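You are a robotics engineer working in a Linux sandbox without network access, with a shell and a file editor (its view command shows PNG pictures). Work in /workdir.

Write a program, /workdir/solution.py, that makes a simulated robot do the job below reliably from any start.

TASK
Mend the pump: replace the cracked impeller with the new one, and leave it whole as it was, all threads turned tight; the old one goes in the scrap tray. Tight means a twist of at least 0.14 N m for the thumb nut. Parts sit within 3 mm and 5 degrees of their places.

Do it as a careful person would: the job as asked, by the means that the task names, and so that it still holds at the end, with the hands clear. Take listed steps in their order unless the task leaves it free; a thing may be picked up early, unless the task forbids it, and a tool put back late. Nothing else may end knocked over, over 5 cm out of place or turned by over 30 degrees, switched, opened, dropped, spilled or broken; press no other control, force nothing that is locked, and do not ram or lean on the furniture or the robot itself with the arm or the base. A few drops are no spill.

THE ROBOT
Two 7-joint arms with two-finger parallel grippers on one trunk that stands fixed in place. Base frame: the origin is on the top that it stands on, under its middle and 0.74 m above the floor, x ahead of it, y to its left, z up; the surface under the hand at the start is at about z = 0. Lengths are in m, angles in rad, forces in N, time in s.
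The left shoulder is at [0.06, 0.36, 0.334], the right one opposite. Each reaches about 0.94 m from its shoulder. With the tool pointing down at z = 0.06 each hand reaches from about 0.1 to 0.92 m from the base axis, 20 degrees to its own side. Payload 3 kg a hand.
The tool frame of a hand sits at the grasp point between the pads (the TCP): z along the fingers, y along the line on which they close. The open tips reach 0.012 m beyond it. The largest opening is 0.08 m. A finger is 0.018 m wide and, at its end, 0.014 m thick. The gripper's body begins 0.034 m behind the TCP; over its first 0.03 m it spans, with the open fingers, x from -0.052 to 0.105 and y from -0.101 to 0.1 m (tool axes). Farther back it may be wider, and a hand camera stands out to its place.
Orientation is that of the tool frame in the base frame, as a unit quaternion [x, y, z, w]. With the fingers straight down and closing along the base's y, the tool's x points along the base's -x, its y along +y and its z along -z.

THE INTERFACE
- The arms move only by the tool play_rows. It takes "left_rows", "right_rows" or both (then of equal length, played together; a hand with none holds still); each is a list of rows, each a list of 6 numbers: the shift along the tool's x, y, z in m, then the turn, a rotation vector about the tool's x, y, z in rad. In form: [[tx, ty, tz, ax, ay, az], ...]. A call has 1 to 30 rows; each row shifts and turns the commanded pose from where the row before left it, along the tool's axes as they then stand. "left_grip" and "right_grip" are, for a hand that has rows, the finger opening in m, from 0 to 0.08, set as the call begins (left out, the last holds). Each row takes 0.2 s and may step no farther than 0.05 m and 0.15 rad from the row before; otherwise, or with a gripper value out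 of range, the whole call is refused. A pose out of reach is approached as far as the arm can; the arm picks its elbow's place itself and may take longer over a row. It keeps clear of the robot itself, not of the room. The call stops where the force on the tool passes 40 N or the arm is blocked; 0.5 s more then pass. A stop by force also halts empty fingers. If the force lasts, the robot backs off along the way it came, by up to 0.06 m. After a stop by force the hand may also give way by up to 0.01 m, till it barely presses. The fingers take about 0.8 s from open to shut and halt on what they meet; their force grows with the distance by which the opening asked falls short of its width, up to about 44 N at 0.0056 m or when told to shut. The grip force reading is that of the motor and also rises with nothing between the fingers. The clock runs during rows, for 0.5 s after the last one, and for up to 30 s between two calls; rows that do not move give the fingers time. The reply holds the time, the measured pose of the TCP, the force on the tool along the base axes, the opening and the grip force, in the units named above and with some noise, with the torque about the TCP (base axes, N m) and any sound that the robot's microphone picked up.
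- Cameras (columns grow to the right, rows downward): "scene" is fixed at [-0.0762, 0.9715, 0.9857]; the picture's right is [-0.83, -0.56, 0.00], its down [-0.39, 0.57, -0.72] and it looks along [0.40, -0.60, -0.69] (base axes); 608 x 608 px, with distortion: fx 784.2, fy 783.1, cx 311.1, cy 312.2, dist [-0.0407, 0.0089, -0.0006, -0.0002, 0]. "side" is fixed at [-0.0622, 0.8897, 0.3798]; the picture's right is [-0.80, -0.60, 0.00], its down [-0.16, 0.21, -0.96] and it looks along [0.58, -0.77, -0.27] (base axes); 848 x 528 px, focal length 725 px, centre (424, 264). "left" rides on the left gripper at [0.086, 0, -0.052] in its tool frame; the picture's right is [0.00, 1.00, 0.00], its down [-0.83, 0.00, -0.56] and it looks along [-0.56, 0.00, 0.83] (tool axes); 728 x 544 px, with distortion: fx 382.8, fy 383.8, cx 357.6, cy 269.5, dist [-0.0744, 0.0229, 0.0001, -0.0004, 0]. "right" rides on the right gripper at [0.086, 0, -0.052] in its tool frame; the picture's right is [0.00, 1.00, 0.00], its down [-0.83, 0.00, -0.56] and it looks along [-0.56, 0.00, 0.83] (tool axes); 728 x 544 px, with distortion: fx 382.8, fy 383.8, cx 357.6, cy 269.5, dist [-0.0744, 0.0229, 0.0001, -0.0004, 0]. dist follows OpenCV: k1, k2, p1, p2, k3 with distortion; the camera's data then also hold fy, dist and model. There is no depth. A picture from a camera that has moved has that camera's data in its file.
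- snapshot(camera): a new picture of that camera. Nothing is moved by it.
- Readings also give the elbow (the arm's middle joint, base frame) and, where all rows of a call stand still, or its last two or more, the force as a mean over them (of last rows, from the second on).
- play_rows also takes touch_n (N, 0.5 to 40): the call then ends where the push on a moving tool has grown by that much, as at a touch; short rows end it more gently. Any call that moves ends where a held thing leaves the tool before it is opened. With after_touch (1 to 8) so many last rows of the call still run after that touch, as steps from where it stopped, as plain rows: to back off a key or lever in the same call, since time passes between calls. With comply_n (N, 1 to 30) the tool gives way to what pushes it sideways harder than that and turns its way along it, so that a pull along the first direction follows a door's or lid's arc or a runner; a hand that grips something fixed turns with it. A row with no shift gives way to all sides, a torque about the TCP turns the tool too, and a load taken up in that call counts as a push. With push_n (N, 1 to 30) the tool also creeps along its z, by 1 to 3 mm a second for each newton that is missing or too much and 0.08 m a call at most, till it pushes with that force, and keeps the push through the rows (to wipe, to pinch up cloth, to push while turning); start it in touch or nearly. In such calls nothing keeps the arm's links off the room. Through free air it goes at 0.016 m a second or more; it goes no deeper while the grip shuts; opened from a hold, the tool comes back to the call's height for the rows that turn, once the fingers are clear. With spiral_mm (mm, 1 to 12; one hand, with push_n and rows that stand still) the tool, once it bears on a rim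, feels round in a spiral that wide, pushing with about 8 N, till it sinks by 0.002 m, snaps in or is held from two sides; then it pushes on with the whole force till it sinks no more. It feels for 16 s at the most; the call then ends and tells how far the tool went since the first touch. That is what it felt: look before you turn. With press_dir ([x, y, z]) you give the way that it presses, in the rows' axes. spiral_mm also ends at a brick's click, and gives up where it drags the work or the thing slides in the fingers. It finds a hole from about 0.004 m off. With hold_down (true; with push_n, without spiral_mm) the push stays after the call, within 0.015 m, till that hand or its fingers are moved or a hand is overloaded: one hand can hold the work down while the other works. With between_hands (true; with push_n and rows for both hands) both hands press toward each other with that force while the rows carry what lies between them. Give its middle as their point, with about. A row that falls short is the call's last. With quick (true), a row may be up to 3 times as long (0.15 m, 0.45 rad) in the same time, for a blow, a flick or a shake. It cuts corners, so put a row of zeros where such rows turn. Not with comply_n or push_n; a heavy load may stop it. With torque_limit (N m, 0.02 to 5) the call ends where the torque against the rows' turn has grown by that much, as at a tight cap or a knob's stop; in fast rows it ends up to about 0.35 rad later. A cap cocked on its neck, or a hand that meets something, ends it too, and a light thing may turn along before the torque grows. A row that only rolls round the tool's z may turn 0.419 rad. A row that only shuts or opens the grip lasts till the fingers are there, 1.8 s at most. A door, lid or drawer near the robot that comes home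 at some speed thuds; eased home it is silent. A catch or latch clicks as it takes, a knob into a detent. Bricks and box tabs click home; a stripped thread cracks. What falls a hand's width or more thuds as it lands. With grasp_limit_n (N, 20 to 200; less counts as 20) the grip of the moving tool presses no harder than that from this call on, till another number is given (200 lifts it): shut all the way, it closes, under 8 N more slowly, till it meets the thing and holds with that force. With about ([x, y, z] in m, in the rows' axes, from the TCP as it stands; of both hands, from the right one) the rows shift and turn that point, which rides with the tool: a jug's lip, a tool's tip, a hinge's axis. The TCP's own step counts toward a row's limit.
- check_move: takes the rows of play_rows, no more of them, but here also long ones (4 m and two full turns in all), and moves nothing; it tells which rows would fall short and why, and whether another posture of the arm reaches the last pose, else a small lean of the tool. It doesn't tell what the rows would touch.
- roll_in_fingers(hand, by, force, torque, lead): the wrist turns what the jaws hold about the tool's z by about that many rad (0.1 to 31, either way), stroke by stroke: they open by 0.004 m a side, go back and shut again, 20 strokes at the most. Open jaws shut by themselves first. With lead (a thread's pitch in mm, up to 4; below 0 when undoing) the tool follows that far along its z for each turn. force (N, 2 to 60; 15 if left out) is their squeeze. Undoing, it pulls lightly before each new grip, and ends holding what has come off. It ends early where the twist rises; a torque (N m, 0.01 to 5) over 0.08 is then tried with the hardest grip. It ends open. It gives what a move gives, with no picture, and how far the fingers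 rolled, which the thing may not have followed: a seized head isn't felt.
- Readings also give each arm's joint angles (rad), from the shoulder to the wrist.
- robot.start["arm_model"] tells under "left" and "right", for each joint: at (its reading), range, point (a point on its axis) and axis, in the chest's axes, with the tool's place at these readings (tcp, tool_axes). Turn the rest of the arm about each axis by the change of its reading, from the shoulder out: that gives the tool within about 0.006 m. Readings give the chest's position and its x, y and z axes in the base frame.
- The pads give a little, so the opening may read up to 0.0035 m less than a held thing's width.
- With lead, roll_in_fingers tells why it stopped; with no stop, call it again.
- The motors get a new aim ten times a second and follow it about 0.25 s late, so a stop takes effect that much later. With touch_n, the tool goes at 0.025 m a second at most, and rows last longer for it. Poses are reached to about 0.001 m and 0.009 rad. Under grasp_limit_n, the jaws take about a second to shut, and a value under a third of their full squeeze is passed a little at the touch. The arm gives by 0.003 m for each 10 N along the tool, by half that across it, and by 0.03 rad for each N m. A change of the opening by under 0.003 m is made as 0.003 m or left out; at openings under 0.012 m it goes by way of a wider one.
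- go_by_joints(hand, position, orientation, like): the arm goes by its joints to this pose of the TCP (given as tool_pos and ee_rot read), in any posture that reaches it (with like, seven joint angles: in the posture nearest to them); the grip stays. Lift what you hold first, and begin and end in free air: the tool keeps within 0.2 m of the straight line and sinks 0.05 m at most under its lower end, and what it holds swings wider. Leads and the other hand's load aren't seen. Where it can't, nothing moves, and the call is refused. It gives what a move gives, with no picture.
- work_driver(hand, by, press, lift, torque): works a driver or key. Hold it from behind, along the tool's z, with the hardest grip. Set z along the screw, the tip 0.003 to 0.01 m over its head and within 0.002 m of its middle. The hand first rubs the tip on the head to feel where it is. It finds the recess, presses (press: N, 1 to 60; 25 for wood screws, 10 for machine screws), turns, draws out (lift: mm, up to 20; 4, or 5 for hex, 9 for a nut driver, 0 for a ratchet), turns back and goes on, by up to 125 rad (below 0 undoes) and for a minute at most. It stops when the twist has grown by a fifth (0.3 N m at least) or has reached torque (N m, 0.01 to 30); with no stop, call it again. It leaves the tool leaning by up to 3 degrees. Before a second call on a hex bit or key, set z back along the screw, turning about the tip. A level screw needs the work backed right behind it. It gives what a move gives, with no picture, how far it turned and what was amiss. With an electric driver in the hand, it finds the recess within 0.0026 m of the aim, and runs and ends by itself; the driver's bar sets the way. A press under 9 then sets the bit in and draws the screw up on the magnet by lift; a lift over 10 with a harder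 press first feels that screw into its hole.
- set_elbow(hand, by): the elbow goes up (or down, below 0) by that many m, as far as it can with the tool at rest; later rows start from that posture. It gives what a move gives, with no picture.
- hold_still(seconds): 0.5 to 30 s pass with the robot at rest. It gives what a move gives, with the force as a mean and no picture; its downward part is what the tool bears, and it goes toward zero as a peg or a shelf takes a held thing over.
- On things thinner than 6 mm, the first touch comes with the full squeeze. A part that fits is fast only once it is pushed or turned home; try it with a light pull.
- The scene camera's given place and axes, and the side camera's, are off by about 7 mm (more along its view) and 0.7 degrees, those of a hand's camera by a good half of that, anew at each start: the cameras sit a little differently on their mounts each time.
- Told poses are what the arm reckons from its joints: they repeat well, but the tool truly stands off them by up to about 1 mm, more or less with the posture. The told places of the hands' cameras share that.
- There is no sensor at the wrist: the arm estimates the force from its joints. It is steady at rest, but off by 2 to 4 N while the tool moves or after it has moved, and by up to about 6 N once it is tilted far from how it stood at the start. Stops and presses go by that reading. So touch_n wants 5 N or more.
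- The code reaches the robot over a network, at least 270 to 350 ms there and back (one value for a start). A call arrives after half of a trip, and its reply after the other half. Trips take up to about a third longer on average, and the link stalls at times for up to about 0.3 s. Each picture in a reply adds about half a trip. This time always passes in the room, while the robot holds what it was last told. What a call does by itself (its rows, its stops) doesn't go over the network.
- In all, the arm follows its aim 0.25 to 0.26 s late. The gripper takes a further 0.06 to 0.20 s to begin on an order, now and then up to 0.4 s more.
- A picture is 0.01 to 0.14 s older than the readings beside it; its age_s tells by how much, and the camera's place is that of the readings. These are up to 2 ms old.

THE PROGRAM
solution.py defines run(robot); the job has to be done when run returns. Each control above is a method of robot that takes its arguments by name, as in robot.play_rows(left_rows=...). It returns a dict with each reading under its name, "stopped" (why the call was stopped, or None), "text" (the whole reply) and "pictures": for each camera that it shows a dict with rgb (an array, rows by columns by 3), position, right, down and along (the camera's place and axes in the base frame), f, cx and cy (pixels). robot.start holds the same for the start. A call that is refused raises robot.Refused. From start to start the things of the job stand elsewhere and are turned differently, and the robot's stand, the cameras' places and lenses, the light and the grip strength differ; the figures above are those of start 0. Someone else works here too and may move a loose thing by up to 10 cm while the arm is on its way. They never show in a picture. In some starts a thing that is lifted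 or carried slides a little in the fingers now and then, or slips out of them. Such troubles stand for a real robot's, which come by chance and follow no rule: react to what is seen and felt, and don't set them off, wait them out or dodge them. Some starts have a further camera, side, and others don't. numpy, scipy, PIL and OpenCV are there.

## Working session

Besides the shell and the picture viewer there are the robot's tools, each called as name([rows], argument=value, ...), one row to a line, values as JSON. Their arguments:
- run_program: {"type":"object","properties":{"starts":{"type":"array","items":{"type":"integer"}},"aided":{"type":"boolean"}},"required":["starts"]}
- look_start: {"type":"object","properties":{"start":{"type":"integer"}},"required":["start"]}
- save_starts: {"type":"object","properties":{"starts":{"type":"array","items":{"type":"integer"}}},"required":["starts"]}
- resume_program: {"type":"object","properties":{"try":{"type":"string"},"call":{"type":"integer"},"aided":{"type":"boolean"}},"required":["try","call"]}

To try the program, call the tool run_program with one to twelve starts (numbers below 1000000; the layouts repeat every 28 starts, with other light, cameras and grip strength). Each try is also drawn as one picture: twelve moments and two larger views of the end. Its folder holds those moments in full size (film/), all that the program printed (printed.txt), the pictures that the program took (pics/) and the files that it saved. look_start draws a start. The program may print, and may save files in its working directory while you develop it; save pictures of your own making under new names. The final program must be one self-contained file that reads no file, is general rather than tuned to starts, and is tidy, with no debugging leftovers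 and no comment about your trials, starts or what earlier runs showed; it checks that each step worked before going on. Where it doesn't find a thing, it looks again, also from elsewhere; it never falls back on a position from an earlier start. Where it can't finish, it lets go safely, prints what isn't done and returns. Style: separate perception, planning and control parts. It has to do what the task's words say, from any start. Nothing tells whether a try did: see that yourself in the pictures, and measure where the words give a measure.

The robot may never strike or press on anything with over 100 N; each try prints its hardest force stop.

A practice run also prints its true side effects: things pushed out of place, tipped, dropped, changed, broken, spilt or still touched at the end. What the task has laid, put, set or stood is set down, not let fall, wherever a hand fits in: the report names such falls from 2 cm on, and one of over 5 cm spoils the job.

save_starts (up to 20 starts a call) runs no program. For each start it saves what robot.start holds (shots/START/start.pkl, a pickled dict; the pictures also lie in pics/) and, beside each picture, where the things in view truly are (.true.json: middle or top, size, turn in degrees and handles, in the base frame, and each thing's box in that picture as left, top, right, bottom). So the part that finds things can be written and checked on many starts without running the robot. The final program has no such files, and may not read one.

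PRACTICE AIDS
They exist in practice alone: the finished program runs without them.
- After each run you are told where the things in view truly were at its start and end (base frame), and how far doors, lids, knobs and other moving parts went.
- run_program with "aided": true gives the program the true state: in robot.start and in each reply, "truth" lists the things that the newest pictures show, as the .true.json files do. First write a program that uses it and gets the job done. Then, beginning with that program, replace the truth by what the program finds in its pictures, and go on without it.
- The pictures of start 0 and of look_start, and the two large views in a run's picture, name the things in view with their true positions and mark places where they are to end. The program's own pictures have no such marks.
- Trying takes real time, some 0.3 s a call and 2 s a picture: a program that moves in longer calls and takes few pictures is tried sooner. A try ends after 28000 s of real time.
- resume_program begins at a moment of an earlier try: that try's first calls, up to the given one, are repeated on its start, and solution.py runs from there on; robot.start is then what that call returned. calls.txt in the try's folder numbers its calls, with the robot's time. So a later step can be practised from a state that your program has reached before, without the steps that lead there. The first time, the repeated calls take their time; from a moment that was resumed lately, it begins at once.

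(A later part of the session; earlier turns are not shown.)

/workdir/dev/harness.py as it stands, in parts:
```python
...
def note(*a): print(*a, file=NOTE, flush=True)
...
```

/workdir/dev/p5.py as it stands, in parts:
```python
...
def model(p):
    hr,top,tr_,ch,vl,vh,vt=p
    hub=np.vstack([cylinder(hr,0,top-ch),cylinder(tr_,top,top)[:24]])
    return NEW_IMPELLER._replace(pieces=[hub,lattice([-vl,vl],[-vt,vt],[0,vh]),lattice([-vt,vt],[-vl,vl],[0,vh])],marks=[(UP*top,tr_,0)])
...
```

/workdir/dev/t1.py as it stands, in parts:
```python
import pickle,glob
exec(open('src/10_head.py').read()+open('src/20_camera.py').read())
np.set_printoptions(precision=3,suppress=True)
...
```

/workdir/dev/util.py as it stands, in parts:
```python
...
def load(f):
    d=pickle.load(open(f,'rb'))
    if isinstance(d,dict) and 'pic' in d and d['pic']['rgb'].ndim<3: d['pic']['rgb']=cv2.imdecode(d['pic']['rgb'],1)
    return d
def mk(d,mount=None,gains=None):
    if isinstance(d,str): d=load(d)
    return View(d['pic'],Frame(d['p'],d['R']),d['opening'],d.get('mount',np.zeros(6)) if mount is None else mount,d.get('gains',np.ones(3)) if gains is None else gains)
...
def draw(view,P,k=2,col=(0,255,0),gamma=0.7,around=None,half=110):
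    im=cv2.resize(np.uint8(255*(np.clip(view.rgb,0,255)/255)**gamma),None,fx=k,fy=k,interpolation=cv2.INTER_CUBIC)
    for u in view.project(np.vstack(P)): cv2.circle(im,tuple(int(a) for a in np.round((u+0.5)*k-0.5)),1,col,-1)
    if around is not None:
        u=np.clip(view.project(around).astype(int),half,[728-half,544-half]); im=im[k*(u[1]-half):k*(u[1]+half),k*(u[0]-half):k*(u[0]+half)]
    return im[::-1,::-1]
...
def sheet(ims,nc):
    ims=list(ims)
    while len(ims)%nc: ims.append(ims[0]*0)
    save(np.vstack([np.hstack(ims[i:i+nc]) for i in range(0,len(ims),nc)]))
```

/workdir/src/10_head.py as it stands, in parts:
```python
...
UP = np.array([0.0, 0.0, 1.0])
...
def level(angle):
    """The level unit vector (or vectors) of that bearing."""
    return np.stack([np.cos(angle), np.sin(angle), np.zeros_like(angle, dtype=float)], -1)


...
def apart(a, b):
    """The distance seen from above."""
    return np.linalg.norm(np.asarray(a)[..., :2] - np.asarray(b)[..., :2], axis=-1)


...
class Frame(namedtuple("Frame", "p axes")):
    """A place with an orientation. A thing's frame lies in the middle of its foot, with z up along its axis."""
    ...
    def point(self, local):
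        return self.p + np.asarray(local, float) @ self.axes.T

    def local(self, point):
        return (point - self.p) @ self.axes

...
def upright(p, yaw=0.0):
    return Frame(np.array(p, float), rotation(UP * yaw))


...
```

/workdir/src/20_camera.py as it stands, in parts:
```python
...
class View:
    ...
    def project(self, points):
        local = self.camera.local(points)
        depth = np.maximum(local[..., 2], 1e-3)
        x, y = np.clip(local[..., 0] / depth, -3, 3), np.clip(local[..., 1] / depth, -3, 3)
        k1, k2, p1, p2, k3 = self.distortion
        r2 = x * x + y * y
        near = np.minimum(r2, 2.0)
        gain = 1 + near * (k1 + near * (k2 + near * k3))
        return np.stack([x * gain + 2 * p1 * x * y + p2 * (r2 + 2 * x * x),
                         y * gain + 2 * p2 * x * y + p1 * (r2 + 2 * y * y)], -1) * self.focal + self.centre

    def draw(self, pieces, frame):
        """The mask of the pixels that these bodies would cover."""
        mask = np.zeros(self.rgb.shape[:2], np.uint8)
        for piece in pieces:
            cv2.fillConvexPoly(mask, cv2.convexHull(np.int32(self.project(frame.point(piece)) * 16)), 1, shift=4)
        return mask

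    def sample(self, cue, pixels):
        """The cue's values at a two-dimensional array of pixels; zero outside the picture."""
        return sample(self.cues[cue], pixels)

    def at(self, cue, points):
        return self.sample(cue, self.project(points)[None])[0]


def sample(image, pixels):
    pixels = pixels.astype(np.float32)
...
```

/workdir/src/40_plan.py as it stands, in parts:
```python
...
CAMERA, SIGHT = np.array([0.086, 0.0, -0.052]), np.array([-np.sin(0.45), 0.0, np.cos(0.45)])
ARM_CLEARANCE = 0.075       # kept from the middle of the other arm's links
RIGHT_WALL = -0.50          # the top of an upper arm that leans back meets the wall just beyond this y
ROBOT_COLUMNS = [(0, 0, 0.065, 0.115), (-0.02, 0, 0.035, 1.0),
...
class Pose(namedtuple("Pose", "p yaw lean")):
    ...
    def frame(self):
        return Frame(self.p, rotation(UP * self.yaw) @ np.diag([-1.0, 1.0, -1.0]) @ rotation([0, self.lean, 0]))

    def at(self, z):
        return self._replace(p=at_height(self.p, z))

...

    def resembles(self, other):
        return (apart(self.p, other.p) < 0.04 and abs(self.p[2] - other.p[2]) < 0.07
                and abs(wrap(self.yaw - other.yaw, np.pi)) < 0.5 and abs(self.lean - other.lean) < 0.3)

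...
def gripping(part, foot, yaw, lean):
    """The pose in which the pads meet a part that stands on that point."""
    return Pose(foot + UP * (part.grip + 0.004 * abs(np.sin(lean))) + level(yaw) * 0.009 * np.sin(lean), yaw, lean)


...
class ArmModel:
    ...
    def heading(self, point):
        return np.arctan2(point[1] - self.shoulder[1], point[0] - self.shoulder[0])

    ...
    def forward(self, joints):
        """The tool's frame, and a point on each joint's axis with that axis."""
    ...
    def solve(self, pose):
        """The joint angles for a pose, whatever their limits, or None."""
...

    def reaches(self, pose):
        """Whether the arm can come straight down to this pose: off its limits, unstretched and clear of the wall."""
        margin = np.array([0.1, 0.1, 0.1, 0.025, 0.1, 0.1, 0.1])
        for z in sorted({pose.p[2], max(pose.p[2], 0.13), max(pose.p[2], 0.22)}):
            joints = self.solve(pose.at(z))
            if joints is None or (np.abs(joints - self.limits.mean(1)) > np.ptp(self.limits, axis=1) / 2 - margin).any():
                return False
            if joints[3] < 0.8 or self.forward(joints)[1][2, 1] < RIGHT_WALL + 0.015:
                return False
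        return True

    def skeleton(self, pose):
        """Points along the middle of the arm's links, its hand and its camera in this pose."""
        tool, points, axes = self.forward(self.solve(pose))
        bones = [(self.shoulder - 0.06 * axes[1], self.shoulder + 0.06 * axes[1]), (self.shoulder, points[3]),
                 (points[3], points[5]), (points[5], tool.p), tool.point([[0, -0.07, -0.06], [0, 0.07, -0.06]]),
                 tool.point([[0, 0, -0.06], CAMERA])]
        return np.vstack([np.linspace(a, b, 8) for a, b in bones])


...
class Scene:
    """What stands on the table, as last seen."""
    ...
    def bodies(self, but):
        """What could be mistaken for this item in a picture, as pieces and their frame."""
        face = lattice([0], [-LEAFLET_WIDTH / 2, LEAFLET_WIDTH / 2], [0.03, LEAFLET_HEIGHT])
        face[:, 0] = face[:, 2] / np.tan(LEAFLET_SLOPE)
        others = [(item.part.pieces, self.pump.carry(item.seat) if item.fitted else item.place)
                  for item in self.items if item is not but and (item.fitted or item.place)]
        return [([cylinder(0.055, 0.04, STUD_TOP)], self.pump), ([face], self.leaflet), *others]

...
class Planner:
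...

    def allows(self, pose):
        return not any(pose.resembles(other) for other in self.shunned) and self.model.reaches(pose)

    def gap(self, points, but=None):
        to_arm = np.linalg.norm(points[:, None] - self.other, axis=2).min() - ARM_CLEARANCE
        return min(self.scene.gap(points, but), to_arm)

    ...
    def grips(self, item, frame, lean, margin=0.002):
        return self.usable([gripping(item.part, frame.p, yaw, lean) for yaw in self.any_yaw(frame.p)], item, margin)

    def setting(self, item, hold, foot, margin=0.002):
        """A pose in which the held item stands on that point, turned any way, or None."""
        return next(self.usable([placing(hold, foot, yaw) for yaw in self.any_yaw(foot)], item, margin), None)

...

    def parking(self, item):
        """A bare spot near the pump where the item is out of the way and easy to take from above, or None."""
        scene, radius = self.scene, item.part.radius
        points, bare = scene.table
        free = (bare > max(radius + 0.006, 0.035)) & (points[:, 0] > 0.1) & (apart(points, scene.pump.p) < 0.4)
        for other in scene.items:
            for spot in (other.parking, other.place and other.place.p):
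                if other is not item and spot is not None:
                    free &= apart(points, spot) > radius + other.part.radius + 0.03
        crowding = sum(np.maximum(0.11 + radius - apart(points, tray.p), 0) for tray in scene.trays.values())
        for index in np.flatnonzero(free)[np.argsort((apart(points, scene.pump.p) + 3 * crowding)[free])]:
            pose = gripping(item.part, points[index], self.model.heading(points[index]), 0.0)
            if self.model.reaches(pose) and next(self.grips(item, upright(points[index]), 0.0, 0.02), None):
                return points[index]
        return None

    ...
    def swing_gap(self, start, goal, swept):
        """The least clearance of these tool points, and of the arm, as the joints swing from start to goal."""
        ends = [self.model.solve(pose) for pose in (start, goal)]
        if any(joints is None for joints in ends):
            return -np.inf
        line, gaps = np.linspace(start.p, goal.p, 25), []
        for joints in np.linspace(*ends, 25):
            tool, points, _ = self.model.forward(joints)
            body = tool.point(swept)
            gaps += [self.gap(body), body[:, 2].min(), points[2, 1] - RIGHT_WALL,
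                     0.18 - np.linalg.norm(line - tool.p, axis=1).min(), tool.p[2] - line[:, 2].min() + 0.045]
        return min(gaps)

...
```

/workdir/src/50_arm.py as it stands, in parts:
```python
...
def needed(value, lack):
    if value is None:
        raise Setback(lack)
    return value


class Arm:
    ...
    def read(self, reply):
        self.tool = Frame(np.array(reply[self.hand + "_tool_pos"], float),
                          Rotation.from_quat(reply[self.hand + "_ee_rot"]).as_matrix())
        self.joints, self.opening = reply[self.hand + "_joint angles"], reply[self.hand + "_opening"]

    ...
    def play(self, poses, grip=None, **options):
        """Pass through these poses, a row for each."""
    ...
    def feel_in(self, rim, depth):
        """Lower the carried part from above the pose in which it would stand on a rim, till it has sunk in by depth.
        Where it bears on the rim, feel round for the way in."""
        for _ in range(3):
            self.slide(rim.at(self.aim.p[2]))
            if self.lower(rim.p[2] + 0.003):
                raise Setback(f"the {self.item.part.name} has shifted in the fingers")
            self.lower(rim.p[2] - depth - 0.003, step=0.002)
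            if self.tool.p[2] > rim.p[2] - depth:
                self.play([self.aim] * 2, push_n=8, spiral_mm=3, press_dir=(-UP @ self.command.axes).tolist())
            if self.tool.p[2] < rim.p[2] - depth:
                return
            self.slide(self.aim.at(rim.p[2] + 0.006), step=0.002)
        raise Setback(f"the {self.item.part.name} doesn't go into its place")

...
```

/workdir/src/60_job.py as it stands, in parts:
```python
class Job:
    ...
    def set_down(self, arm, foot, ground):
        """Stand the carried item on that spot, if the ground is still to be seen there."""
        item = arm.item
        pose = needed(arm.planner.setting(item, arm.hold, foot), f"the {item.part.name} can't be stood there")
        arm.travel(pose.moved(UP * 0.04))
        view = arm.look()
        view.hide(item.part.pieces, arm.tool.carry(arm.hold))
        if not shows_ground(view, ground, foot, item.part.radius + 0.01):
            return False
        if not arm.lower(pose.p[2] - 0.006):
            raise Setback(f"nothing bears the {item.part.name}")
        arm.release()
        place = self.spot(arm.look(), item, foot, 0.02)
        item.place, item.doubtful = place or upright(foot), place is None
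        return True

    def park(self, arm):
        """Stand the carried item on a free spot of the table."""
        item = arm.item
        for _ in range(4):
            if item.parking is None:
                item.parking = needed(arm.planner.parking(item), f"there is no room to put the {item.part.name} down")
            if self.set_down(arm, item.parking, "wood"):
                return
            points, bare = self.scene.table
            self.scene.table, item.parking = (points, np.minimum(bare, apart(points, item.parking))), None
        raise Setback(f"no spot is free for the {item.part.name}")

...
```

View /workdir/pics/a.png

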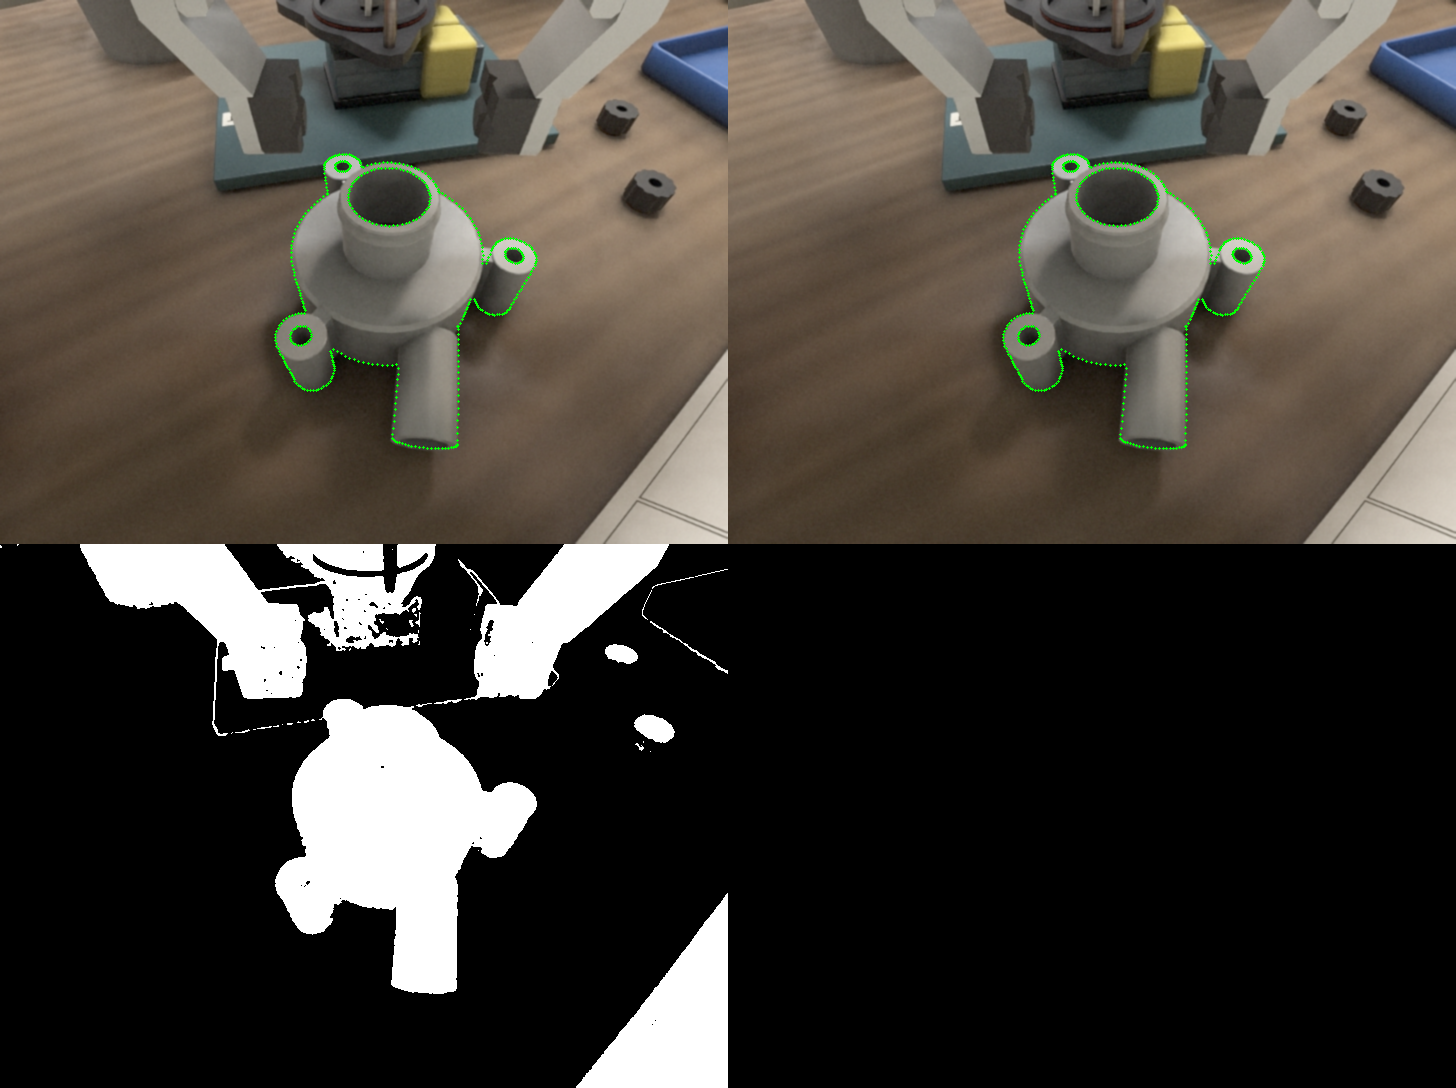

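```bash
cd /workdir && head -4 runs/023_start26/note.txt; cat > /tmp/a.py <<'E'
exec(open('/workdir/dev/util.py').read())
import re
d=load('runs/023_start26/v0302.pkl'); v=mk(d)
l=[l for l in open('runs/023_start26/note.txt') if 'search_leaflet' in l][0]
n=[float(x) for x in re.findall(r'-?\d+\.\d*',l)]
sc=Scene(); sc.pump=Frame(*d['pump']); sc.leaflet=upright(n[:3],np.radians(n[3]))
for p,f in sc.bodies(sc.housing)[:2]: print(v.draw(p,f).mean(), v.camera.local(f.point(p[0]))[:,2].min())
E
python /tmp/a.py; python dev/lg.py 023_start19 300 318 'thumb nut' | cut -c1-330; cat dev/ref2.py
```

```text
== find the pump and the trays call 0 t 0.0
   6 search_pump  [0.171  0.0825 0.    ] yaw -110.0 tilt 0.0
   6 search_leaflet  [ 0.411  -0.0425  0.    ] yaw 4.0 tilt 0.0
   6 search_tray blue [0.3175 0.3345 0.    ] yaw 80.0 tilt 0.0
0.0390296743697479 0.13755246241770733
0.4452569489334195 -0.27072503178039997
300 look bring>hover T[0.349, -0.028, 0.126] -7 0 T[0.187, -0.102, 0.007] 40 0 T[0.426, -0.162, 0.007] -166 0
301 l start_nut [ 0.3483 -0.0286  0.1353] e[-0.2 -0.   0.3] y-2.23 l0.00 F[-0.4  0.1  0.8] Mz0.09 op0.0183 T[0.348, -0.029, 0.126] -7 0
302 l stroke [ 0.3485 -0.0285  0.1351] e[-0.   0.1  0.1] y-1.38 l0.00 F[ 0.3 -1.   1.3] Mz-0.14 op0.0183 T[0.348, -0.029, 0.126] 42 0
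303 l feel_in [ 0.3485 -0.0285  0.135 ] e[-0.   0.1  0. ] y-1.38 l0.00 F[-0.2 -1.1  0.9] Mz-0.11 op0.0183 T[0.348, -0.029, 0.126] 42 0
304 l lower [ 0.3483 -0.0287  0.1109] e[-0.2 -0.1 -0.1] y-1.38 l0.00 F[-0.6 -1.6  2.5] Mz0.03 op0.0183 T[0.349, -0.029, 0.102] 42 0
305 l lower [ 0.3492 -0.0281  0.1061] e[0.7 0.5 0. ] y-1.38 l0.00 F[ 1.5 -2.1 -2.5] Mz-0.02 op0.0183 STOP T[0.349, -0.028, 0.097] 41 0
306 l feel_in [ 0.349  -0.0277  0.1062] e[0. 0. 0.] y-1.38 l0.00 F[-0.2 -1.9  0.4] Mz-0.01 op0.0183 STOP stopped in row 2 (left hand): it sank and bears again, or is held from two sides; the comm the left tool went since the first touch: [-0.0001, 0.0009, 0.0001] T[0.349, -0.028, 0.097] 41 1
307 l feel_in [ 0.349  -0.0275  0.114 ] e[0.  0.2 0. ] y-1.38 l-0.01 F[-1.3 -0.4 -1.5] Mz-0.03 op0.0183 T[0.349, -0.028, 0.105] 41 1
308 l feel_in [ 0.3486 -0.0287  0.1138] e[ 0.1 -0.1 -0.2] y-1.38 l0.00 F[-1.7  0.4 -1.1] Mz-0.01 op0.0183 T[0.349, -0.029, 0.105] 41 0
309 l lower [ 0.3486 -0.0287  0.1109] e[ 0.1 -0.1 -0.1] y-1.38 l0.00 F[-1.5  0.   0.6] Mz-0.06 op0.0183 T[0.349, -0.029, 0.102] 41 0
310 l lower [ 0.3489 -0.0282  0.1063] e[0.4 0.4 0. ] y-1.38 l0.00 F[-1.1 -0.6  1.9] Mz0.15 op0.0183 STOP T[0.349, -0.028, 0.097] 41 0
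311 l feel_in [ 0.349  -0.0276  0.106 ] e[0. 0. 0.] y-1.38 l0.00 F[-1.3  0.5  2.1] Mz0.09 op0.0183 STOP stopped in row 2 (left hand): it sank and bears again, or is held from two sides; the comm the left tool went since the first touch: [-0.0001, 0.0006, 0.0] T[0.349, -0.028, 0.097] 41 0
312 l feel_in [ 0.349  -0.0278  0.1141] e[ 0.  -0.2  0.1] y-1.38 l-0.01 F[-0.6 -0.7 -1.1] Mz-0.10 op0.0183 T[0.349, -0.028, 0.105] 41 0
313 l feel_in [ 0.3486 -0.0286  0.1136] e[ 0.1 -0.  -0.4] y-1.38 l0.00 F[ 0.1 -0.2  0.5] Mz-0.03 op0.0183 T[0.349, -0.029, 0.105] 41 1
314 l lower [ 0.3489 -0.0289  0.1113] e[ 0.4 -0.3  0.3] y-1.38 l0.00 F[-0.4 -0.9  1.9] Mz-0.02 op0.0183 T[0.349, -0.029, 0.102] 41 1
315 l lower [ 0.3492 -0.0284  0.1074] e[0.7 0.2 0. ] y-1.38 l0.00 F[-0.3  1.3  0.9] Mz-0.07 op0.0183 STOP T[0.349, -0.028, 0.098] 41 0
316 l feel_in [ 0.349  -0.0278  0.1061] e[0. 0. 0.] y-1.38 l0.00 F[-0.4 -1.2  0.8] Mz-0.05 op0.0183 STOP stopped in row 2 (left hand): it sank and bears again, or is held from two sides; the comm the left tool went since the first touch: [0.0001, 0.001, 0.0001] T[0.349, -0.027, 0.097] 40 1
317 l feel_in [ 0.3491 -0.0277  0.1142] e[0.1 0.1 0.2] y-1.38 l-0.01 F[-0.4 -0.3 -0.4] Mz-0.08 op0.0183 T[0.349, -0.027, 0.105] 40 1
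318 l recover [ 0.3491 -0.0274  0.1581] e[ 0.1  0.4 -0.9] y-1.38 l-0.01 F[-1.3 -0.9 -0.1] Mz-0.06 op0.0183 T[0.349, -0.027, 0.149] 40 1
exec(open('/workdir/dev/util.py').read())
st=load('/workdir/shots/3/start.pkl'); M={h:ArmModel(st,h) for h in('left','right')}
names=['base','sh','shax','upper','c-e','elbow','elax','fore','wrist','w-7','7-tcp','bar','cam']
def segs(h,q):
    m=M[h]; tool,p,a=m.forward(np.array(q)); S=m.shoulder
    B=[(at_height(S,0),S),(S,S),(S-.06*a[1],S+.06*a[1]),(S,p[2]),(p[2],p[3]),(p[3],p[3]),(p[3]-.06*a[3],p[3]+.06*a[3]),(p[3],p[5]),(p[5],p[5]),(p[5],p[6]),(p[6],tool.p),tool.point([[0,-.07,-.06],[0,.07,-.06]]),tool.point([[0,0,-.06],CAMERA])]
    return np.array([np.linspace(x,y,10) for x,y in B])
def feat(h,q,qo):
    A=segs(h,q); B=segs('left' if h=='right' else 'right',qo)
    B=np.concatenate([B,np.linspace([0,0,0],[0,0,.9],10)[None]])
    return np.linalg.norm(A[:,None,:,None]-B[None,:,None,:],axis=-1).min((2,3))
OK,REF=[],[]
for f in sorted(glob.glob('/workdir/runs/02[2-9]*/log.pkl')):
    L=pickle.load(open(f,'rb')); r=None
    for e,nx in zip(L,L[1:]+[L[-1]]):
        if 'left_joint angles' in e['r']: r=e['r']
        if e['name']=='go_by_joints':
            h=e['kw']['hand']; o='left' if h=='right' else 'right'
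            if abs(r[h+'_joint angles'][0])>1.0 and r[h+'_joint angles'][1]>.3: OK.append((f[14:26],e['n'],h,r[h+'_joint angles'],r[o+'_joint angles']))
        if nx['n']-e['n']>1 and 'goal' in e:
            h=e['hand']; o='left' if h=='right' else 'right'; REF.append((f[14:26],e['n'],h,M[h].solve(Pose(*e['goal'])),r[o+'_joint angles']))
FO=np.array([feat(*x[2:]) for x in OK]); FR=np.array([feat(*x[2:]) for x in REF]); print(len(OK),len(REF))
res=[]
for i in range(13):
    for j in range(14):
        o,r=FO[:,i,j],FR[:,i,j]
        res.append(((r<o.min()).mean(),(r[:,None]<o).mean(),names[i],(names+['pole'])[j],o.min().round(3),np.percentile(r,[0,50,100]).round(3)))
for x in sorted(res,key=lambda x:-x[0]-x[1])[:12]: print(x)
pickle.dump((OK,REF,FO,FR,names),open('/tmp/ref.pkl','wb'))
```

```bash
cd /workdir && cat > /tmp/a.py <<'E'
import pickle,glob,numpy as np
np.set_printoptions(precision=1,suppress=True,linewidth=250)
for f in sorted(glob.glob('/workdir/runs/02[2-3]*/log.pkl')):
    L=pickle.load(open(f,'rb')); out=[]
    for i,e in enumerate(L):
        if 'feel_in' in e['stack'] and 'start_nut' in e['stack']+L[i]['stack'] or ('feel_in' in e['stack'] and e.get('item')=='thumb nut'):
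            h=e['hand']; z=e['r'][h+'_tool_pos'][2]
            if e['r']['stopped'] or z<.109:
                out.append('%s%.1f(%.1f)'%('S' if 'spiral_mm' in e['kw'] else 'l', z*1e3,(z-e['hold'][0][2])*1e3))
    print(f[14:26],' '.join(out))
E
python /tmp/a.py; cat > /tmp/b.py <<'E'
import pickle,numpy as np
OK,REF,FO,FR,names=pickle.load(open('/tmp/ref.pkl','rb'))
for a,b in (('fore','sh'),('fore','shax'),('wrist','sh'),('wrist','shax')):
    i,j=names.index(a),names.index(b); print(a,b,np.sort(FO[:,i,j])[:12].round(3),np.sort(FR[:,i,j])[-12:].round(3))
E
python /tmp/b.py
```

```text
022_start0/l l105.7(91.0) l104.5(89.6) l104.3(89.8)
022_start10/ l105.0(89.8) l105.0(89.9) l104.8(90.0)
022_start11/ 
022_start14/ 
022_start17/ l106.8(92.2) S104.1(89.5) l107.4(92.7) S104.9(90.2) l104.9(90.1)
022_start19/ 
022_start2/l 
022_start24/ l104.8(90.2) l107.1(91.9) S105.1(89.9) l107.1(91.9) S104.9(89.7)
022_start26/ l105.1(90.0)
022_start3/l l104.6(90.0) l105.1(89.9) l105.1(90.4)
022_start5/l 
022_start7/l l104.5(90.1) l107.6(92.1) S105.1(89.6) l107.3(92.4) S105.1(90.2)
023_start11/ l104.3(90.4) l105.4(90.0) l104.2(89.9)
023_start12/ l106.8(92.3) S104.3(89.8) l105.1(89.9) l104.9(90.1)
023_start13/ l104.6(89.9) l105.3(90.3) l105.5(90.4)
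023_start14/ 
023_start15/ 
023_start19/ l106.1(91.2) S106.2(91.3) l106.3(91.4) S106.0(91.1) l107.4(92.5) S106.1(91.2) l105.3(90.2) l105.3(90.1) l104.8(89.8)
023_start2/l 
023_start26/ 
023_start4/l 
023_start5/l l105.1(90.0) l104.6(90.0) l105.4(90.2)
023_start6/l l108.3(93.1) S105.0(89.8) l107.1(92.5) S104.9(90.3) l104.3(90.0)
023_start8/l l104.4(89.7) l104.6(89.5) l104.5(90.0)
fore sh [0.233 0.244 0.245 0.245 0.251 0.252 0.252 0.255 0.257 0.257 0.258 0.258] [0.237 0.237 0.24  0.242 0.244 0.249 0.253 0.257 0.257 0.257 0.27  0.27 ]
fore shax [0.201 0.206 0.207 0.207 0.209 0.209 0.211 0.213 0.214 0.214 0.215 0.216] [0.185 0.185 0.189 0.193 0.197 0.199 0.205 0.209 0.211 0.211 0.214 0.216]
wrist sh [0.233 0.244 0.245 0.245 0.251 0.252 0.252 0.255 0.257 0.257 0.258 0.258] [0.237 0.237 0.24  0.242 0.245 0.249 0.253 0.257 0.257 0.257 0.27  0.27 ]
wrist shax [0.201 0.206 0.207 0.207 0.209 0.209 0.211 0.213 0.214 0.215 0.216 0.217] [0.186 0.188 0.189 0.193 0.197 0.199 0.205 0.209 0.211 0.211 0.214 0.216]
```

```bash
cd /workdir && ls runs/022_start10 | grep -v '^v0' ; python - <<'E'
import pickle,glob,numpy as np
for f in sorted(glob.glob('/workdir/runs/02[2-3]*/log.pkl')):
    L=pickle.load(open(f,'rb')); out=[]
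    for i,e in enumerate(L):
        if 'fit_impeller' in e['stack'] and e['kw'].get('touch_n',0)>=20:
            h=e['hand']; z=e['r'][h+'_tool_pos'][2]
            x=[l for l in e['r']['text'].split('\n') if not l.startswith(('head pan','left_','right_','chest','time_s','truth','left joints','right joints','stopped'))]
            out.append('%d %.1f F%.0f %s'%(e['kw']['touch_n'],(z-e['hold'][0][2])*1e3,e['r'][h+'_contact_force'][2],'|'.join(x)[:70]))
    if out: print(f[14:26],' ; '.join(out))
    for e in L:
        x=[l for l in e['r']['text'].split('\n') if 'thud' in l or 'left the tool' in l or 'slip' in l]
        if x: print('    ',f[14:26],e['n'],e['stack'][-4:],e.get('item'),'|'.join(x)[:150])
E
grep -l slipped runs/02*/note.txt
```

```text
calls.txt
film
film.png
log.pkl
note.txt
pics
printed.txt
solution.py
022_start0/l 20 58.7 F-0  ; 30 57.6 F-2 heard: snap
022_start10/ 20 58.6 F1  ; 30 57.0 F2 heard: snap
022_start17/ 20 55.9 F-1 heard: snap
     022_start17/ 224 ['park', 'set_down', 'lower', 'slide'] None stopped in row 5 (left hand): the held thing left the tool; the commanded pose is now the measured one
     022_start19/ 142 ['remove_nut', 'park', 'set_down', 'travel'] None heard: thud|stopped (left hand): the held thing left the tool; the commanded pose is now the measured one
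022_start24/ 20 57.3 F-1 heard: snap
022_start26/ 20 58.6 F2  ; 30 57.2 F2 heard: snap
022_start3/l 20 57.9 F5  ; 30 56.6 F1 heard: snap
022_start7/l 20 58.0 F2 heard: snap
023_start11/ 20 57.9 F1 heard: snap
023_start12/ 20 58.3 F5 heard: snap
023_start13/ 20 58.3 F0  ; 30 56.7 F-1 heard: snap
023_start19/ 20 56.2 F0 heard: snap
023_start26/ 20 58.3 F-1 heard: snap
023_start5/l 20 58.0 F-0  ; 30 56.8 F-4 heard: snap
023_start6/l 20 58.9 F3  ; 30 57.9 F0 heard: snap
023_start8/l 20 57.1 F0 heard: snap
runs/022_start17/note.txt
runs/022_start19/note.txt
```

```bash
cd /workdir && cp -r src old/src_023 && python - <<'E'
import re
def sub(f,a,b):
    s=open(f).read(); assert s.count(a)==1,(f,a,s.count(a)); open(f,'w').write(s.replace(a,b))
sub('src/20_camera.py','''        local = self.camera.local(points)
        depth = np.maximum(local[..., 2], 1e-3)
        x, y = np.clip(local[..., 0] / depth, -3, 3), np.clip(local[..., 1] / depth, -3, 3)
        k1, k2, p1, p2, k3 = self.distortion
        r2 = x * x + y * y
        near = np.minimum(r2, 2.0)
        gain = 1 + near * (k1 + near * (k2 + near * k3))
        return np.stack([x * gain + 2 * p1 * x * y + p2 * (r2 + 2 * x * x),
                         y * gain + 2 * p2 * x * y + p1 * (r2 + 2 * y * y)], -1) * self.focal + self.centre

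    def draw(self, pieces, frame):
        """The mask of the pixels that these bodies would cover."""
        mask = np.zeros(self.rgb.shape[:2], np.uint8)
        for piece in pieces:
            cv2.fillConvexPoly(mask, cv2.convexHull(np.int32(self.project(frame.point(piece)) * 16)), 1, shift=4)
        return mask
''','''        local = self.camera.local(points)
        x, y = np.moveaxis(local[..., :2] / np.maximum(local[..., 2:], 1e-3), -1, 0)
        beyond = np.maximum(np.hypot(x, y) / 1.4, 1.0)          # the lens model ends at the picture's corners
        x, y = x / beyond, y / beyond
        k1, k2, p1, p2, k3 = self.distortion
        r2 = x * x + y * y
        gain = 1 + r2 * (k1 + r2 * (k2 + r2 * k3))
        bent = np.stack([x * gain + 2 * p1 * x * y + p2 * (r2 + 2 * x * x),
                         y * gain + 2 * p2 * x * y + p1 * (r2 + 2 * y * y)], -1)
        return bent * beyond[..., None] * self.focal + self.centre

    def before_lens(self, corners):
        """Points that span what of a convex body lies in front of the camera."""
        depth = self.camera.local(corners)[:, 2:] - 0.01
        front = depth[:, 0] > 0
        shares = depth[front, None] / (depth[front, None] - depth[~front])
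        cuts = corners[front, None] + shares * (corners[~front] - corners[front, None])
        return np.vstack([corners[front], cuts.reshape(-1, 3)])

    def draw(self, pieces, frame):
        """The mask of the pixels that these bodies would cover."""
        mask = np.zeros(self.rgb.shape[:2], np.uint8)
        for corners in filter(len, (self.before_lens(frame.point(piece)) for piece in pieces)):
            cv2.fillConvexPoly(mask, cv2.convexHull(np.int32(self.project(corners) * 16)), 1, shift=4)
        return mask
''')
# planner: keep off the other shoulder
sub('src/40_plan.py','''ARM_CLEARANCE = 0.075       # kept from the middle of the other arm's links
''','''ARM_CLEARANCE = 0.075       # kept by the hand from the middle of the other arm's links
WRIST_CLEARANCE = 0.22      # kept by the wrist from the other arm's shoulder joint
''')
sub('src/40_plan.py','''    def reaches(self, pose):
        """Whether the arm can come straight down to this pose: off its limits, unstretched and clear of the wall."""
        margin = np.array([0.1, 0.1, 0.1, 0.025, 0.1, 0.1, 0.1])
        for z in sorted({pose.p[2], max(pose.p[2], 0.13), max(pose.p[2], 0.22)}):
            joints = self.solve(pose.at(z))
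            if joints is None or (np.abs(joints - self.limits.mean(1)) > np.ptp(self.limits, axis=1) / 2 - margin).any():
                return False
            if joints[3] < 0.8 or self.forward(joints)[1][2, 1] < RIGHT_WALL + 0.015:
                return False
        return True

    def skeleton(self, pose):
        """Points along the middle of the arm's links, its hand and its camera in this pose."""
''','''    def admits(self, joints):
        """Whether this posture is off the joints' limits and unstretched."""
        margin = np.array([0.1, 0.1, 0.1, 0.025, 0.1, 0.1, 0.1])
        return joints[3] > 0.8 and (np.abs(joints - self.limits.mean(1)) < np.ptp(self.limits, axis=1) / 2 - margin).all()

    def skeleton(self, pose):
        """Rows of points along the shoulder joint, the arm's links, its hand and its camera in this pose."""
''')
sub('src/40_plan.py','''        return np.vstack([np.linspace(a, b, 8) for a, b in bones])''','''        return np.array([np.linspace(a, b, 8) for a, b in bones])''')
sub('src/40_plan.py','''    def allows(self, pose):
        return not any(pose.resembles(other) for other in self.shunned) and self.model.reaches(pose)

    def gap(self, points, but=None):
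        to_arm = np.linalg.norm(points[:, None] - self.other, axis=2).min() - ARM_CLEARANCE
''','''    def arm_gap(self, joints):
        """How far the upper arm stays from the wall, and the wrist from the other shoulder."""
        points = self.model.forward(joints)[1]
        return min(points[2, 1] - RIGHT_WALL, np.linalg.norm(points[5] - self.other[0], axis=1).min() - WRIST_CLEARANCE)

    def allows(self, pose):
        """Whether the arm can come straight down to this pose."""
        postures = (self.model.solve(pose.at(z)) for z in sorted({max(pose.p[2], z) for z in (0, 0.13, 0.22)}))
        return (not any(pose.resembles(other) for other in self.shunned)
                and all(each is not None and self.model.admits(each) and self.arm_gap(each) > 0.012 for each in postures))

    def gap(self, points, but=None):
        to_arm = np.linalg.norm(points[:, None] - self.other.reshape(-1, 3), axis=2).min() - ARM_CLEARANCE
''')
sub('src/40_plan.py','WRIST_CLEARANCE = 0.22 ','WRIST_CLEARANCE = 0.21 ')
sub('src/40_plan.py','''            pose = gripping(item.part, points[index], self.model.heading(points[index]), 0.0)
            if self.model.reaches(pose) and next(self.grips(item, upright(points[index]), 0.0, 0.02), None):
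                return points[index]
''','''            spot, heading = points[index], self.model.heading(points[index])
            if (all(self.allows(gripping(item.part, spot + shift * level(heading), heading, 0.0)) for shift in (-0.01, 0.01))
                    and next(self.grips(item, upright(spot), 0.0, 0.02), None)):
                return spot
''')
sub('src/40_plan.py','''            tool, points, _ = self.model.forward(joints)
            body = tool.point(swept)
            gaps += [self.gap(body), body[:, 2].min(), points[2, 1] - RIGHT_WALL,
''','''            tool = self.model.forward(joints)[0]
            body = tool.point(swept)
            gaps += [self.gap(body), body[:, 2].min(), self.arm_gap(joints),
''')
# arm
sub('src/50_arm.py','''            if self.tool.p[2] > rim.p[2] - depth:
                self.play([self.aim] * 2, push_n=8, spiral_mm=3, press_dir=(-UP @ self.command.axes).tolist())
            if self.tool.p[2] < rim.p[2] - depth:
                return
''','''            if self.tool.p[2] > rim.p[2] - depth:
                self.play([self.aim] * 2, push_n=8, spiral_mm=3, press_dir=(-UP @ self.command.axes).tolist())
            if self.tool.p[2] < rim.p[2] - depth + 0.0008:
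                return
''')
# job
sub('src/60_job.py','''        """Stand the carried item on that spot, if the ground is still to be seen there."""
        item = arm.item
        pose = needed(arm.planner.setting(item, arm.hold, foot), f"the {item.part.name} can't be stood there")
''','''        """Stand the carried item on that spot if the hand gets there and sees that ground. Returns whether it did."""
        item = arm.item
        pose = arm.planner.setting(item, arm.hold, foot)
        if pose is None:
            return False
''')
E
grep -n "reaches(" src/*.py dev/f1.py dev/q1.py; cat dev/q1.py | head -40
```

```text
exec(open('/workdir/dev/util.py').read())
sys.path.insert(0,'/workdir/dev')
from layouts import layout
def build(s):
    th=layout(s); st=load(f'/workdir/shots/{s}/start.pkl'); sc=Scene()
    F=lambda n:upright(at_height(th[n][0],0),np.radians(th[n][1] or 0))
    sc.pump=F('pump jig'); lf=F('pump leaflet'); y=lf.yaw+np.pi/2
    sc.leaflet=upright(lf.p-0.0965*level(y),y)
    sc.trays={'blue':F('spares tray' if 'spares tray' in th else 'new impeller'),'red':F('scrap tray')}
    if 'yellow t-shirt' in th: sc.cloth=cylinder(0.08,0,0,at_height(th['yellow t-shirt'][0],0))
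    sc.new.place=upright(at_height(th['new impeller'][0],.004))
    g=Grid(sc.pump.p,0.45,0.005); P=g.points; free=np.ones(P.shape[:2],bool)
    for f,size in [(sc.pump,PLATE_SIZE)]+[(t,TRAY_SIZE) for t in sc.trays.values()]: free&=~(np.abs(f.local(P)[...,:2])<size/2).all(-1)
    l=sc.leaflet.local(P); free&=~((l[...,0]>0)&(np.abs(l[...,1])<.21))
    free&=(P[...,0]>0.06)&(P[...,0]<0.55)&(np.abs(P[...,1])<0.53)
    for c in ([.06,.36],[.06,-.36]): free&=apart(P,c)>0.13
    room=cv2.distanceTransform(np.uint8(free),cv2.DIST_L2,5)*g.cell
    sc.table=P[::2,::2].reshape(-1,3),room[::2,::2].ravel()
    M={h:ArmModel(st,h) for h in ('left','right')}
    return sc,{'left':Planner(M['left'],M['right'],sc),'right':Planner(M['right'],M['left'],sc)}
if __name__=='__main__':
  for s in map(int,sys.argv[1:]) if sys.argv[1:] else range(28):
    t0=time.time()
    try: sc,PL=build(s)
    except KeyError as e: print(s,'missing',e); continue
    h=max(PL,key=lambda h:apart(PL[h].model.shoulder,sc.pump.p)); P=PL[h]; o=f'{s:2d} {h[0]} '
    for hh in PL:
        vs=[PL[hh].viewpoint(sc.pump.p+UP*.1,.105,t,le) for t,le in ((0,(.45,.25,0)),(.9,(0,.25,.45)),(-.8,(0,.25,.45)),(-2.5,(0,-.25)),(2.5,(0,-.25)))]
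        o+=hh[0]+':'+''.join('-' if v is None else str(int(abs(v.lean)*10)) for v in vs)+' '
    for n in sc.nuts:
        p=P.turning(n); o+=' nut '+('NONE' if p is None else '%.3f'%min(P.room(p.turned(a),n) for a in np.linspace(-.85,.85,5)))
    for it in sc.items[:4]:
        it.parking=P.parking(it); o+=' '+('NONE' if it.parking is None else '%.2f'%apart(it.parking,sc.pump.p))
    for it in sc.items[:4]:
        it.fitted=False; it.place=upright(it.parking) if it.parking is not None else None
    for it,src in ((sc.old,sc.pump.carry(sc.old.seat)),(sc.new,sc.new.place)):
      for hh in PL:
        r='-'
        for lean in LEANS[:5]:
            g=next(PL[hh].grips(it,src,lean),None)
```

```bash
cd /workdir && python - <<'E'
def sub(f,a,b):
    s=open(f).read(); assert s.count(a)==1,(f,a,s.count(a)); open(f,'w').write(s.replace(a,b))
sub('src/40_plan.py','''    def resembles(self, other):
        return (apart(self.p, other.p) < 0.04 and abs(self.p[2] - other.p[2]) < 0.07
''','''    def passes(self, other):
        """Whether a tool that comes straight down to this pose comes near the other one."""
        return (apart(self.p, other.p) < 0.04 and -0.07 < other.p[2] - self.p[2] < 0.15
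''')
sub('src/40_plan.py','pose.resembles(other)','pose.passes(other)')
sub('src/40_plan.py','''    def parking(self, item):
        """A bare spot near the pump where the item is out of the way and easy to take from above, or None."""
''','''    def parking(self, item, hold=None):
        """A bare spot near the pump where the item, if it is held so, can be stood and taken from above, or None."""
''')
sub('src/40_plan.py','''                    and next(self.grips(item, upright(spot), 0.0, 0.02), None)):
''','''                    and next(self.grips(item, upright(spot), 0.0, 0.02), None)
                    and (hold is None or self.setting(item, hold, spot))):
''')
sub('src/60_job.py','needed(arm.planner.parking(item), f"there is no room to put the {item.part.name} down")','needed(arm.planner.parking(item, arm.hold), f"there is no room for the {item.part.name}")')
E
cat > /tmp/a.py <<'E'
exec(open('/workdir/dev/util.py').read())
ims=[]
for f in sorted(glob.glob('/workdir/runs/02[23]*/v*.pkl')):
    d=pickle.load(open(f,'rb'))
    if d['stack'][-1] in('fit_impeller','fit_housing') or 'check_pump' in d['stack']:
        d=load(f); v=mk(d); pump=Frame(*d['pump']); k=d['stack'][-1]
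        if k=='fit_impeller' and len(ims)<8: ims.append(draw(v,[pump.point([[0,0,.057]])],k=2,around=pump.point([0,0,.065]),half=90))
        if k=='view_pump' and len(ims)<12 and len(ims)>=8: ims.append(draw(v,[pump.point([[0,0,.057]])],k=1,around=pump.point([0,0,.08]),half=180))
sheet(ims,4)
E
python /tmp/a.py
```

```text
(no output)
```

View /workdir/pics/a.png

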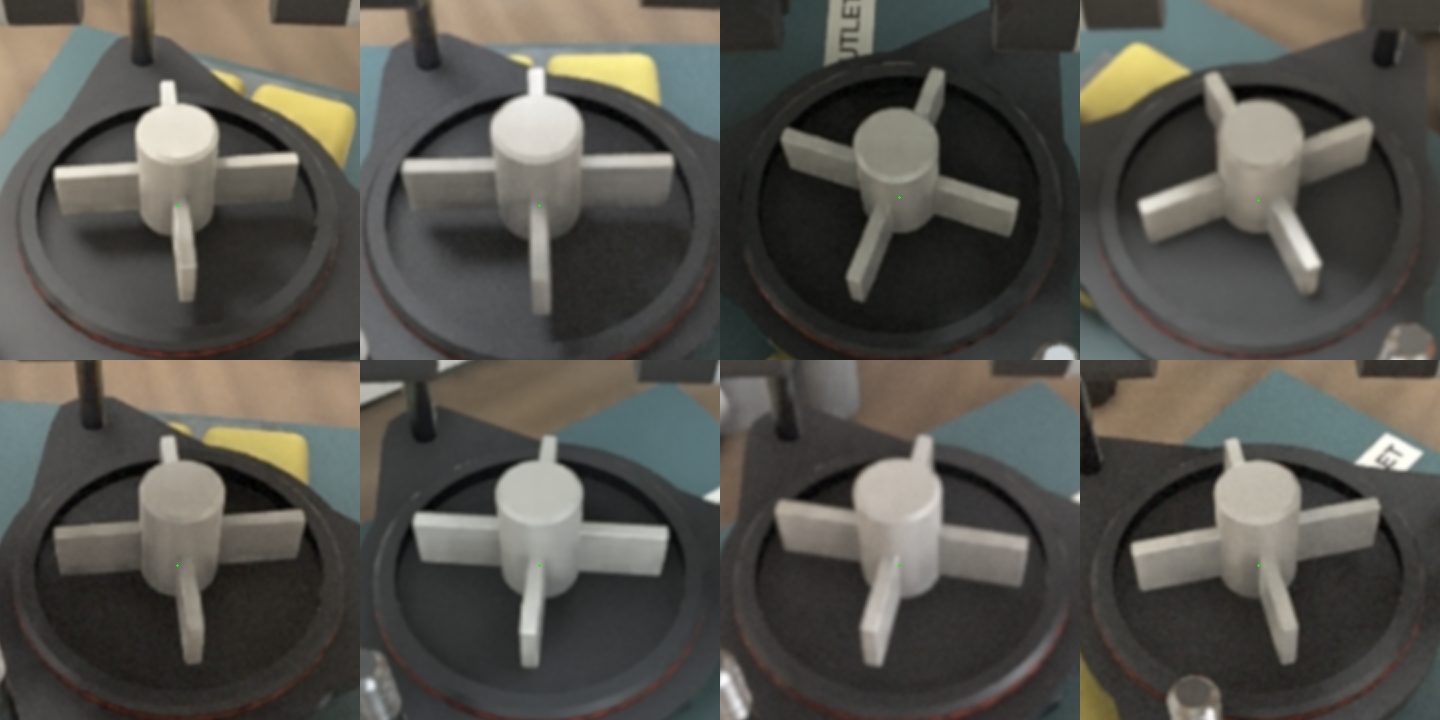

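```bash
cd /workdir && python dev/lg.py 022_start19 137 146 'thumb nut' | cut -c1-260; python dev/lg.py 022_start17 215 228 'housing' | cut -c1-260; cat > /tmp/a.py <<'E'
exec(open('/workdir/dev/util.py').read())
ims=[]
for f in sorted(glob.glob('/workdir/runs/02[23]*/v*.pkl'))[::3]:
    d=pickle.load(open(f,'rb'))
    if d['item']=='thumb nut' and d['stack'][-1]=='set_down' and len(ims)<4:
        d=load(f); v=mk(d); ims.append(draw(v,[d['p'][None]],k=3,around=d['p']-UP*.008,half=60,gamma=.5))
for f in sorted(glob.glob('/workdir/runs/02[23]*/v*.pkl'))[::7]:
    d=pickle.load(open(f,'rb'))
    if 'start_nut' in d['stack'] and d['stack'][-1]=='pick_up' and len(ims)<8:
        d=load(f); v=mk(d); ims.append(draw(v,[d['p'][None]],k=3,around=d['p']-UP*.048,half=60,gamma=.5))
sheet(ims,4)
E
python /tmp/a.py
```

```text
137 l stroke [ 0.2755 -0.0581  0.1052] e[-0.2 -0.1  0.2] y-0.99 l0.00 F[-0.2 -0.1  1.8] Mz-0.09 op0.0286 T[0.276, -0.058, 0.097] -48 0
138 l stroke [ 0.276  -0.0581  0.1054] e[ 0.3 -0.1  0.4] y0.71 l0.00 F[0.2 0.1 1.5] Mz-0.11 op0.0181 T[0.276, -0.058, 0.097] 49 0
139 l rise [ 0.2759 -0.0583  0.1092] e[ 0.2 -0.3  0.2] y0.71 l0.00 F[ 0.2 -0.6 -0.7] Mz-0.10 op0.0181 T[0.276, -0.058, 0.101] 49 0
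140 l rise [ 0.2759 -0.0581  0.1217] e[ 0.2 -0.1  0.7] y0.71 l0.00 F[ 0.  -0.3 -0.1] Mz-0.05 op0.0181 T[0.276, -0.058, 0.113] 49 0
141 l travel [ 0.2756 -0.0578  0.1454] e[-0.1  0.2  0.4] y0.71 l0.00 F[ 0.4 -0.6  0.8] Mz-0.03 op0.0181 T[0.276, -0.058, 0.137] 49 0
142 l J [ 0.3152 -0.1674  0.148 ] e[0. 0. 0.] y-4.66 l-0.00 F[0.1 0.5 0.9] Mz-0.11 op0.0000 STOP stopped (left hand): the held thing left the tool; the commanded pose is now the measured  heard: thud T[0.339, -0.107, 0.091] -38 0
143 l J [0.2998 0.6199 0.3996] e[-0.1 -0.1 -0.4] y0.83 l0.00 F[ 1.5 -2.1  1.1] Mz-0.10 op0.0000 T[0.416, 0.028, 0.007] -12 0
144 r J [ 0.3589 -0.1345  0.1518] e[-0.2 -0.2 -0.5] y0.65 l0.45 F[-0.3 -3.2  0.6] Mz-0.09 op0.0800 T[0.339, -0.107, 0.091] -38 0
145 look locate>views_around T[0.416, 0.028, 0.007] -12 0 T[0.311, -0.165, 0.007] 176 0 T[0.339, -0.107, 0.091] -38 0
146 r J [ 0.3557 -0.1311  0.152 ] e[ 0.3  0.3 -0.3] y0.66 l0.45 F[ 0.9 -2.3  0.5] Mz0.03 op0.0800 T[0.339, -0.107, 0.091] -38 0
215 l lift_off [ 0.1772 -0.1405  0.1398] e[ 0.   0.4 -0.2] y-1.34 l0.00 F[1.3 0.6 1.2] Mz-0.17 op0.0463 T[0.188, -0.146, 0.081] -78 0
216 l lower [ 0.1769 -0.141   0.1008] e[-0.3 -0.1 -0.2] y-1.34 l0.00 F[-0.3 -0.2  1.1] Mz-0.08 op0.0463 T[0.188, -0.146, 0.081] -78 0
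217 l grip [ 0.1767 -0.1409  0.1006] e[-0.5  0.  -0.4] y-1.34 l0.00 F[-0.2 -0.2  1.1] Mz-0.07 op0.0313 T[0.188, -0.146, 0.081] -78 0
218 l rise [ 0.1773 -0.1408  0.1148] e[ 0.1  0.1 -0.2] y-1.34 l0.00 F[ 2.2  1.2 -1.4] Mz-0.23 op0.0313 T[0.188, -0.146, 0.095] -78 0
219 l rise [ 0.1768 -0.141   0.1486] e[-0.4 -0.1 -0.4] y-1.34 l0.00 F[ 0.   0.6 -1.9] Mz-0.15 op0.0313 T[0.188, -0.146, 0.129] -78 0
220 l travel [ 0.1776 -0.1411  0.1611] e[ 0.4 -0.2 -0.5] y-1.34 l0.00 F[ 0.6  1.  -0.9] Mz-0.18 op0.0313 T[0.189, -0.146, 0.141] -78 0
221 l J [ 0.3119 -0.1116  0.1616] e[-0.7  0.  -0. ] y-3.04 l0.00 F[1.4 1.5 0. ] Mz0.07 op0.0313 T[0.306, -0.122, 0.142] -175 0
222 l lower [ 0.3125 -0.1119  0.0865] e[-0.1 -0.3 -0.1] y-3.04 l0.00 F[1.  1.4 0.2] Mz-0.05 op0.0313 T[0.306, -0.122, 0.067] -175 0
223 look park>set_down T[0.306, -0.122, 0.067] -175 0
224 l lower [ 0.3123 -0.1117  0.0719] e[0. 0. 0.] y-3.04 l0.00 F[0.8 0.8 1.4] Mz-0.14 op0.0000 STOP stopped in row 5 (left hand): the held thing left the tool; the commanded pose is now the  T[0.328, -0.12, 0.027] -176 0
225 l grip [ 0.3123 -0.1117  0.0719] e[0. 0. 0.] y-3.04 l0.00 F[0.8 0.9 1.5] Mz-0.13 op0.0120 T[0.328, -0.12, 0.027] -176 0
226 l rise [ 0.3121 -0.1117  0.1073] e[-0.2  0.   0.4] y-3.04 l0.00 F[0.6 0.6 1.1] Mz-0.13 op0.0120 T[0.328, -0.12, 0.027] -176 0
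227 l J [ 0.338  -0.1607  0.1525] e[-0.  -0.3  0.2] y-1.08 l0.45 F[0.7 2.  0.3] Mz0.08 op0.0120 T[0.328, -0.12, 0.027] -176 0
228 look locate>views_around T[0.328, -0.12, 0.027] -176 0
```

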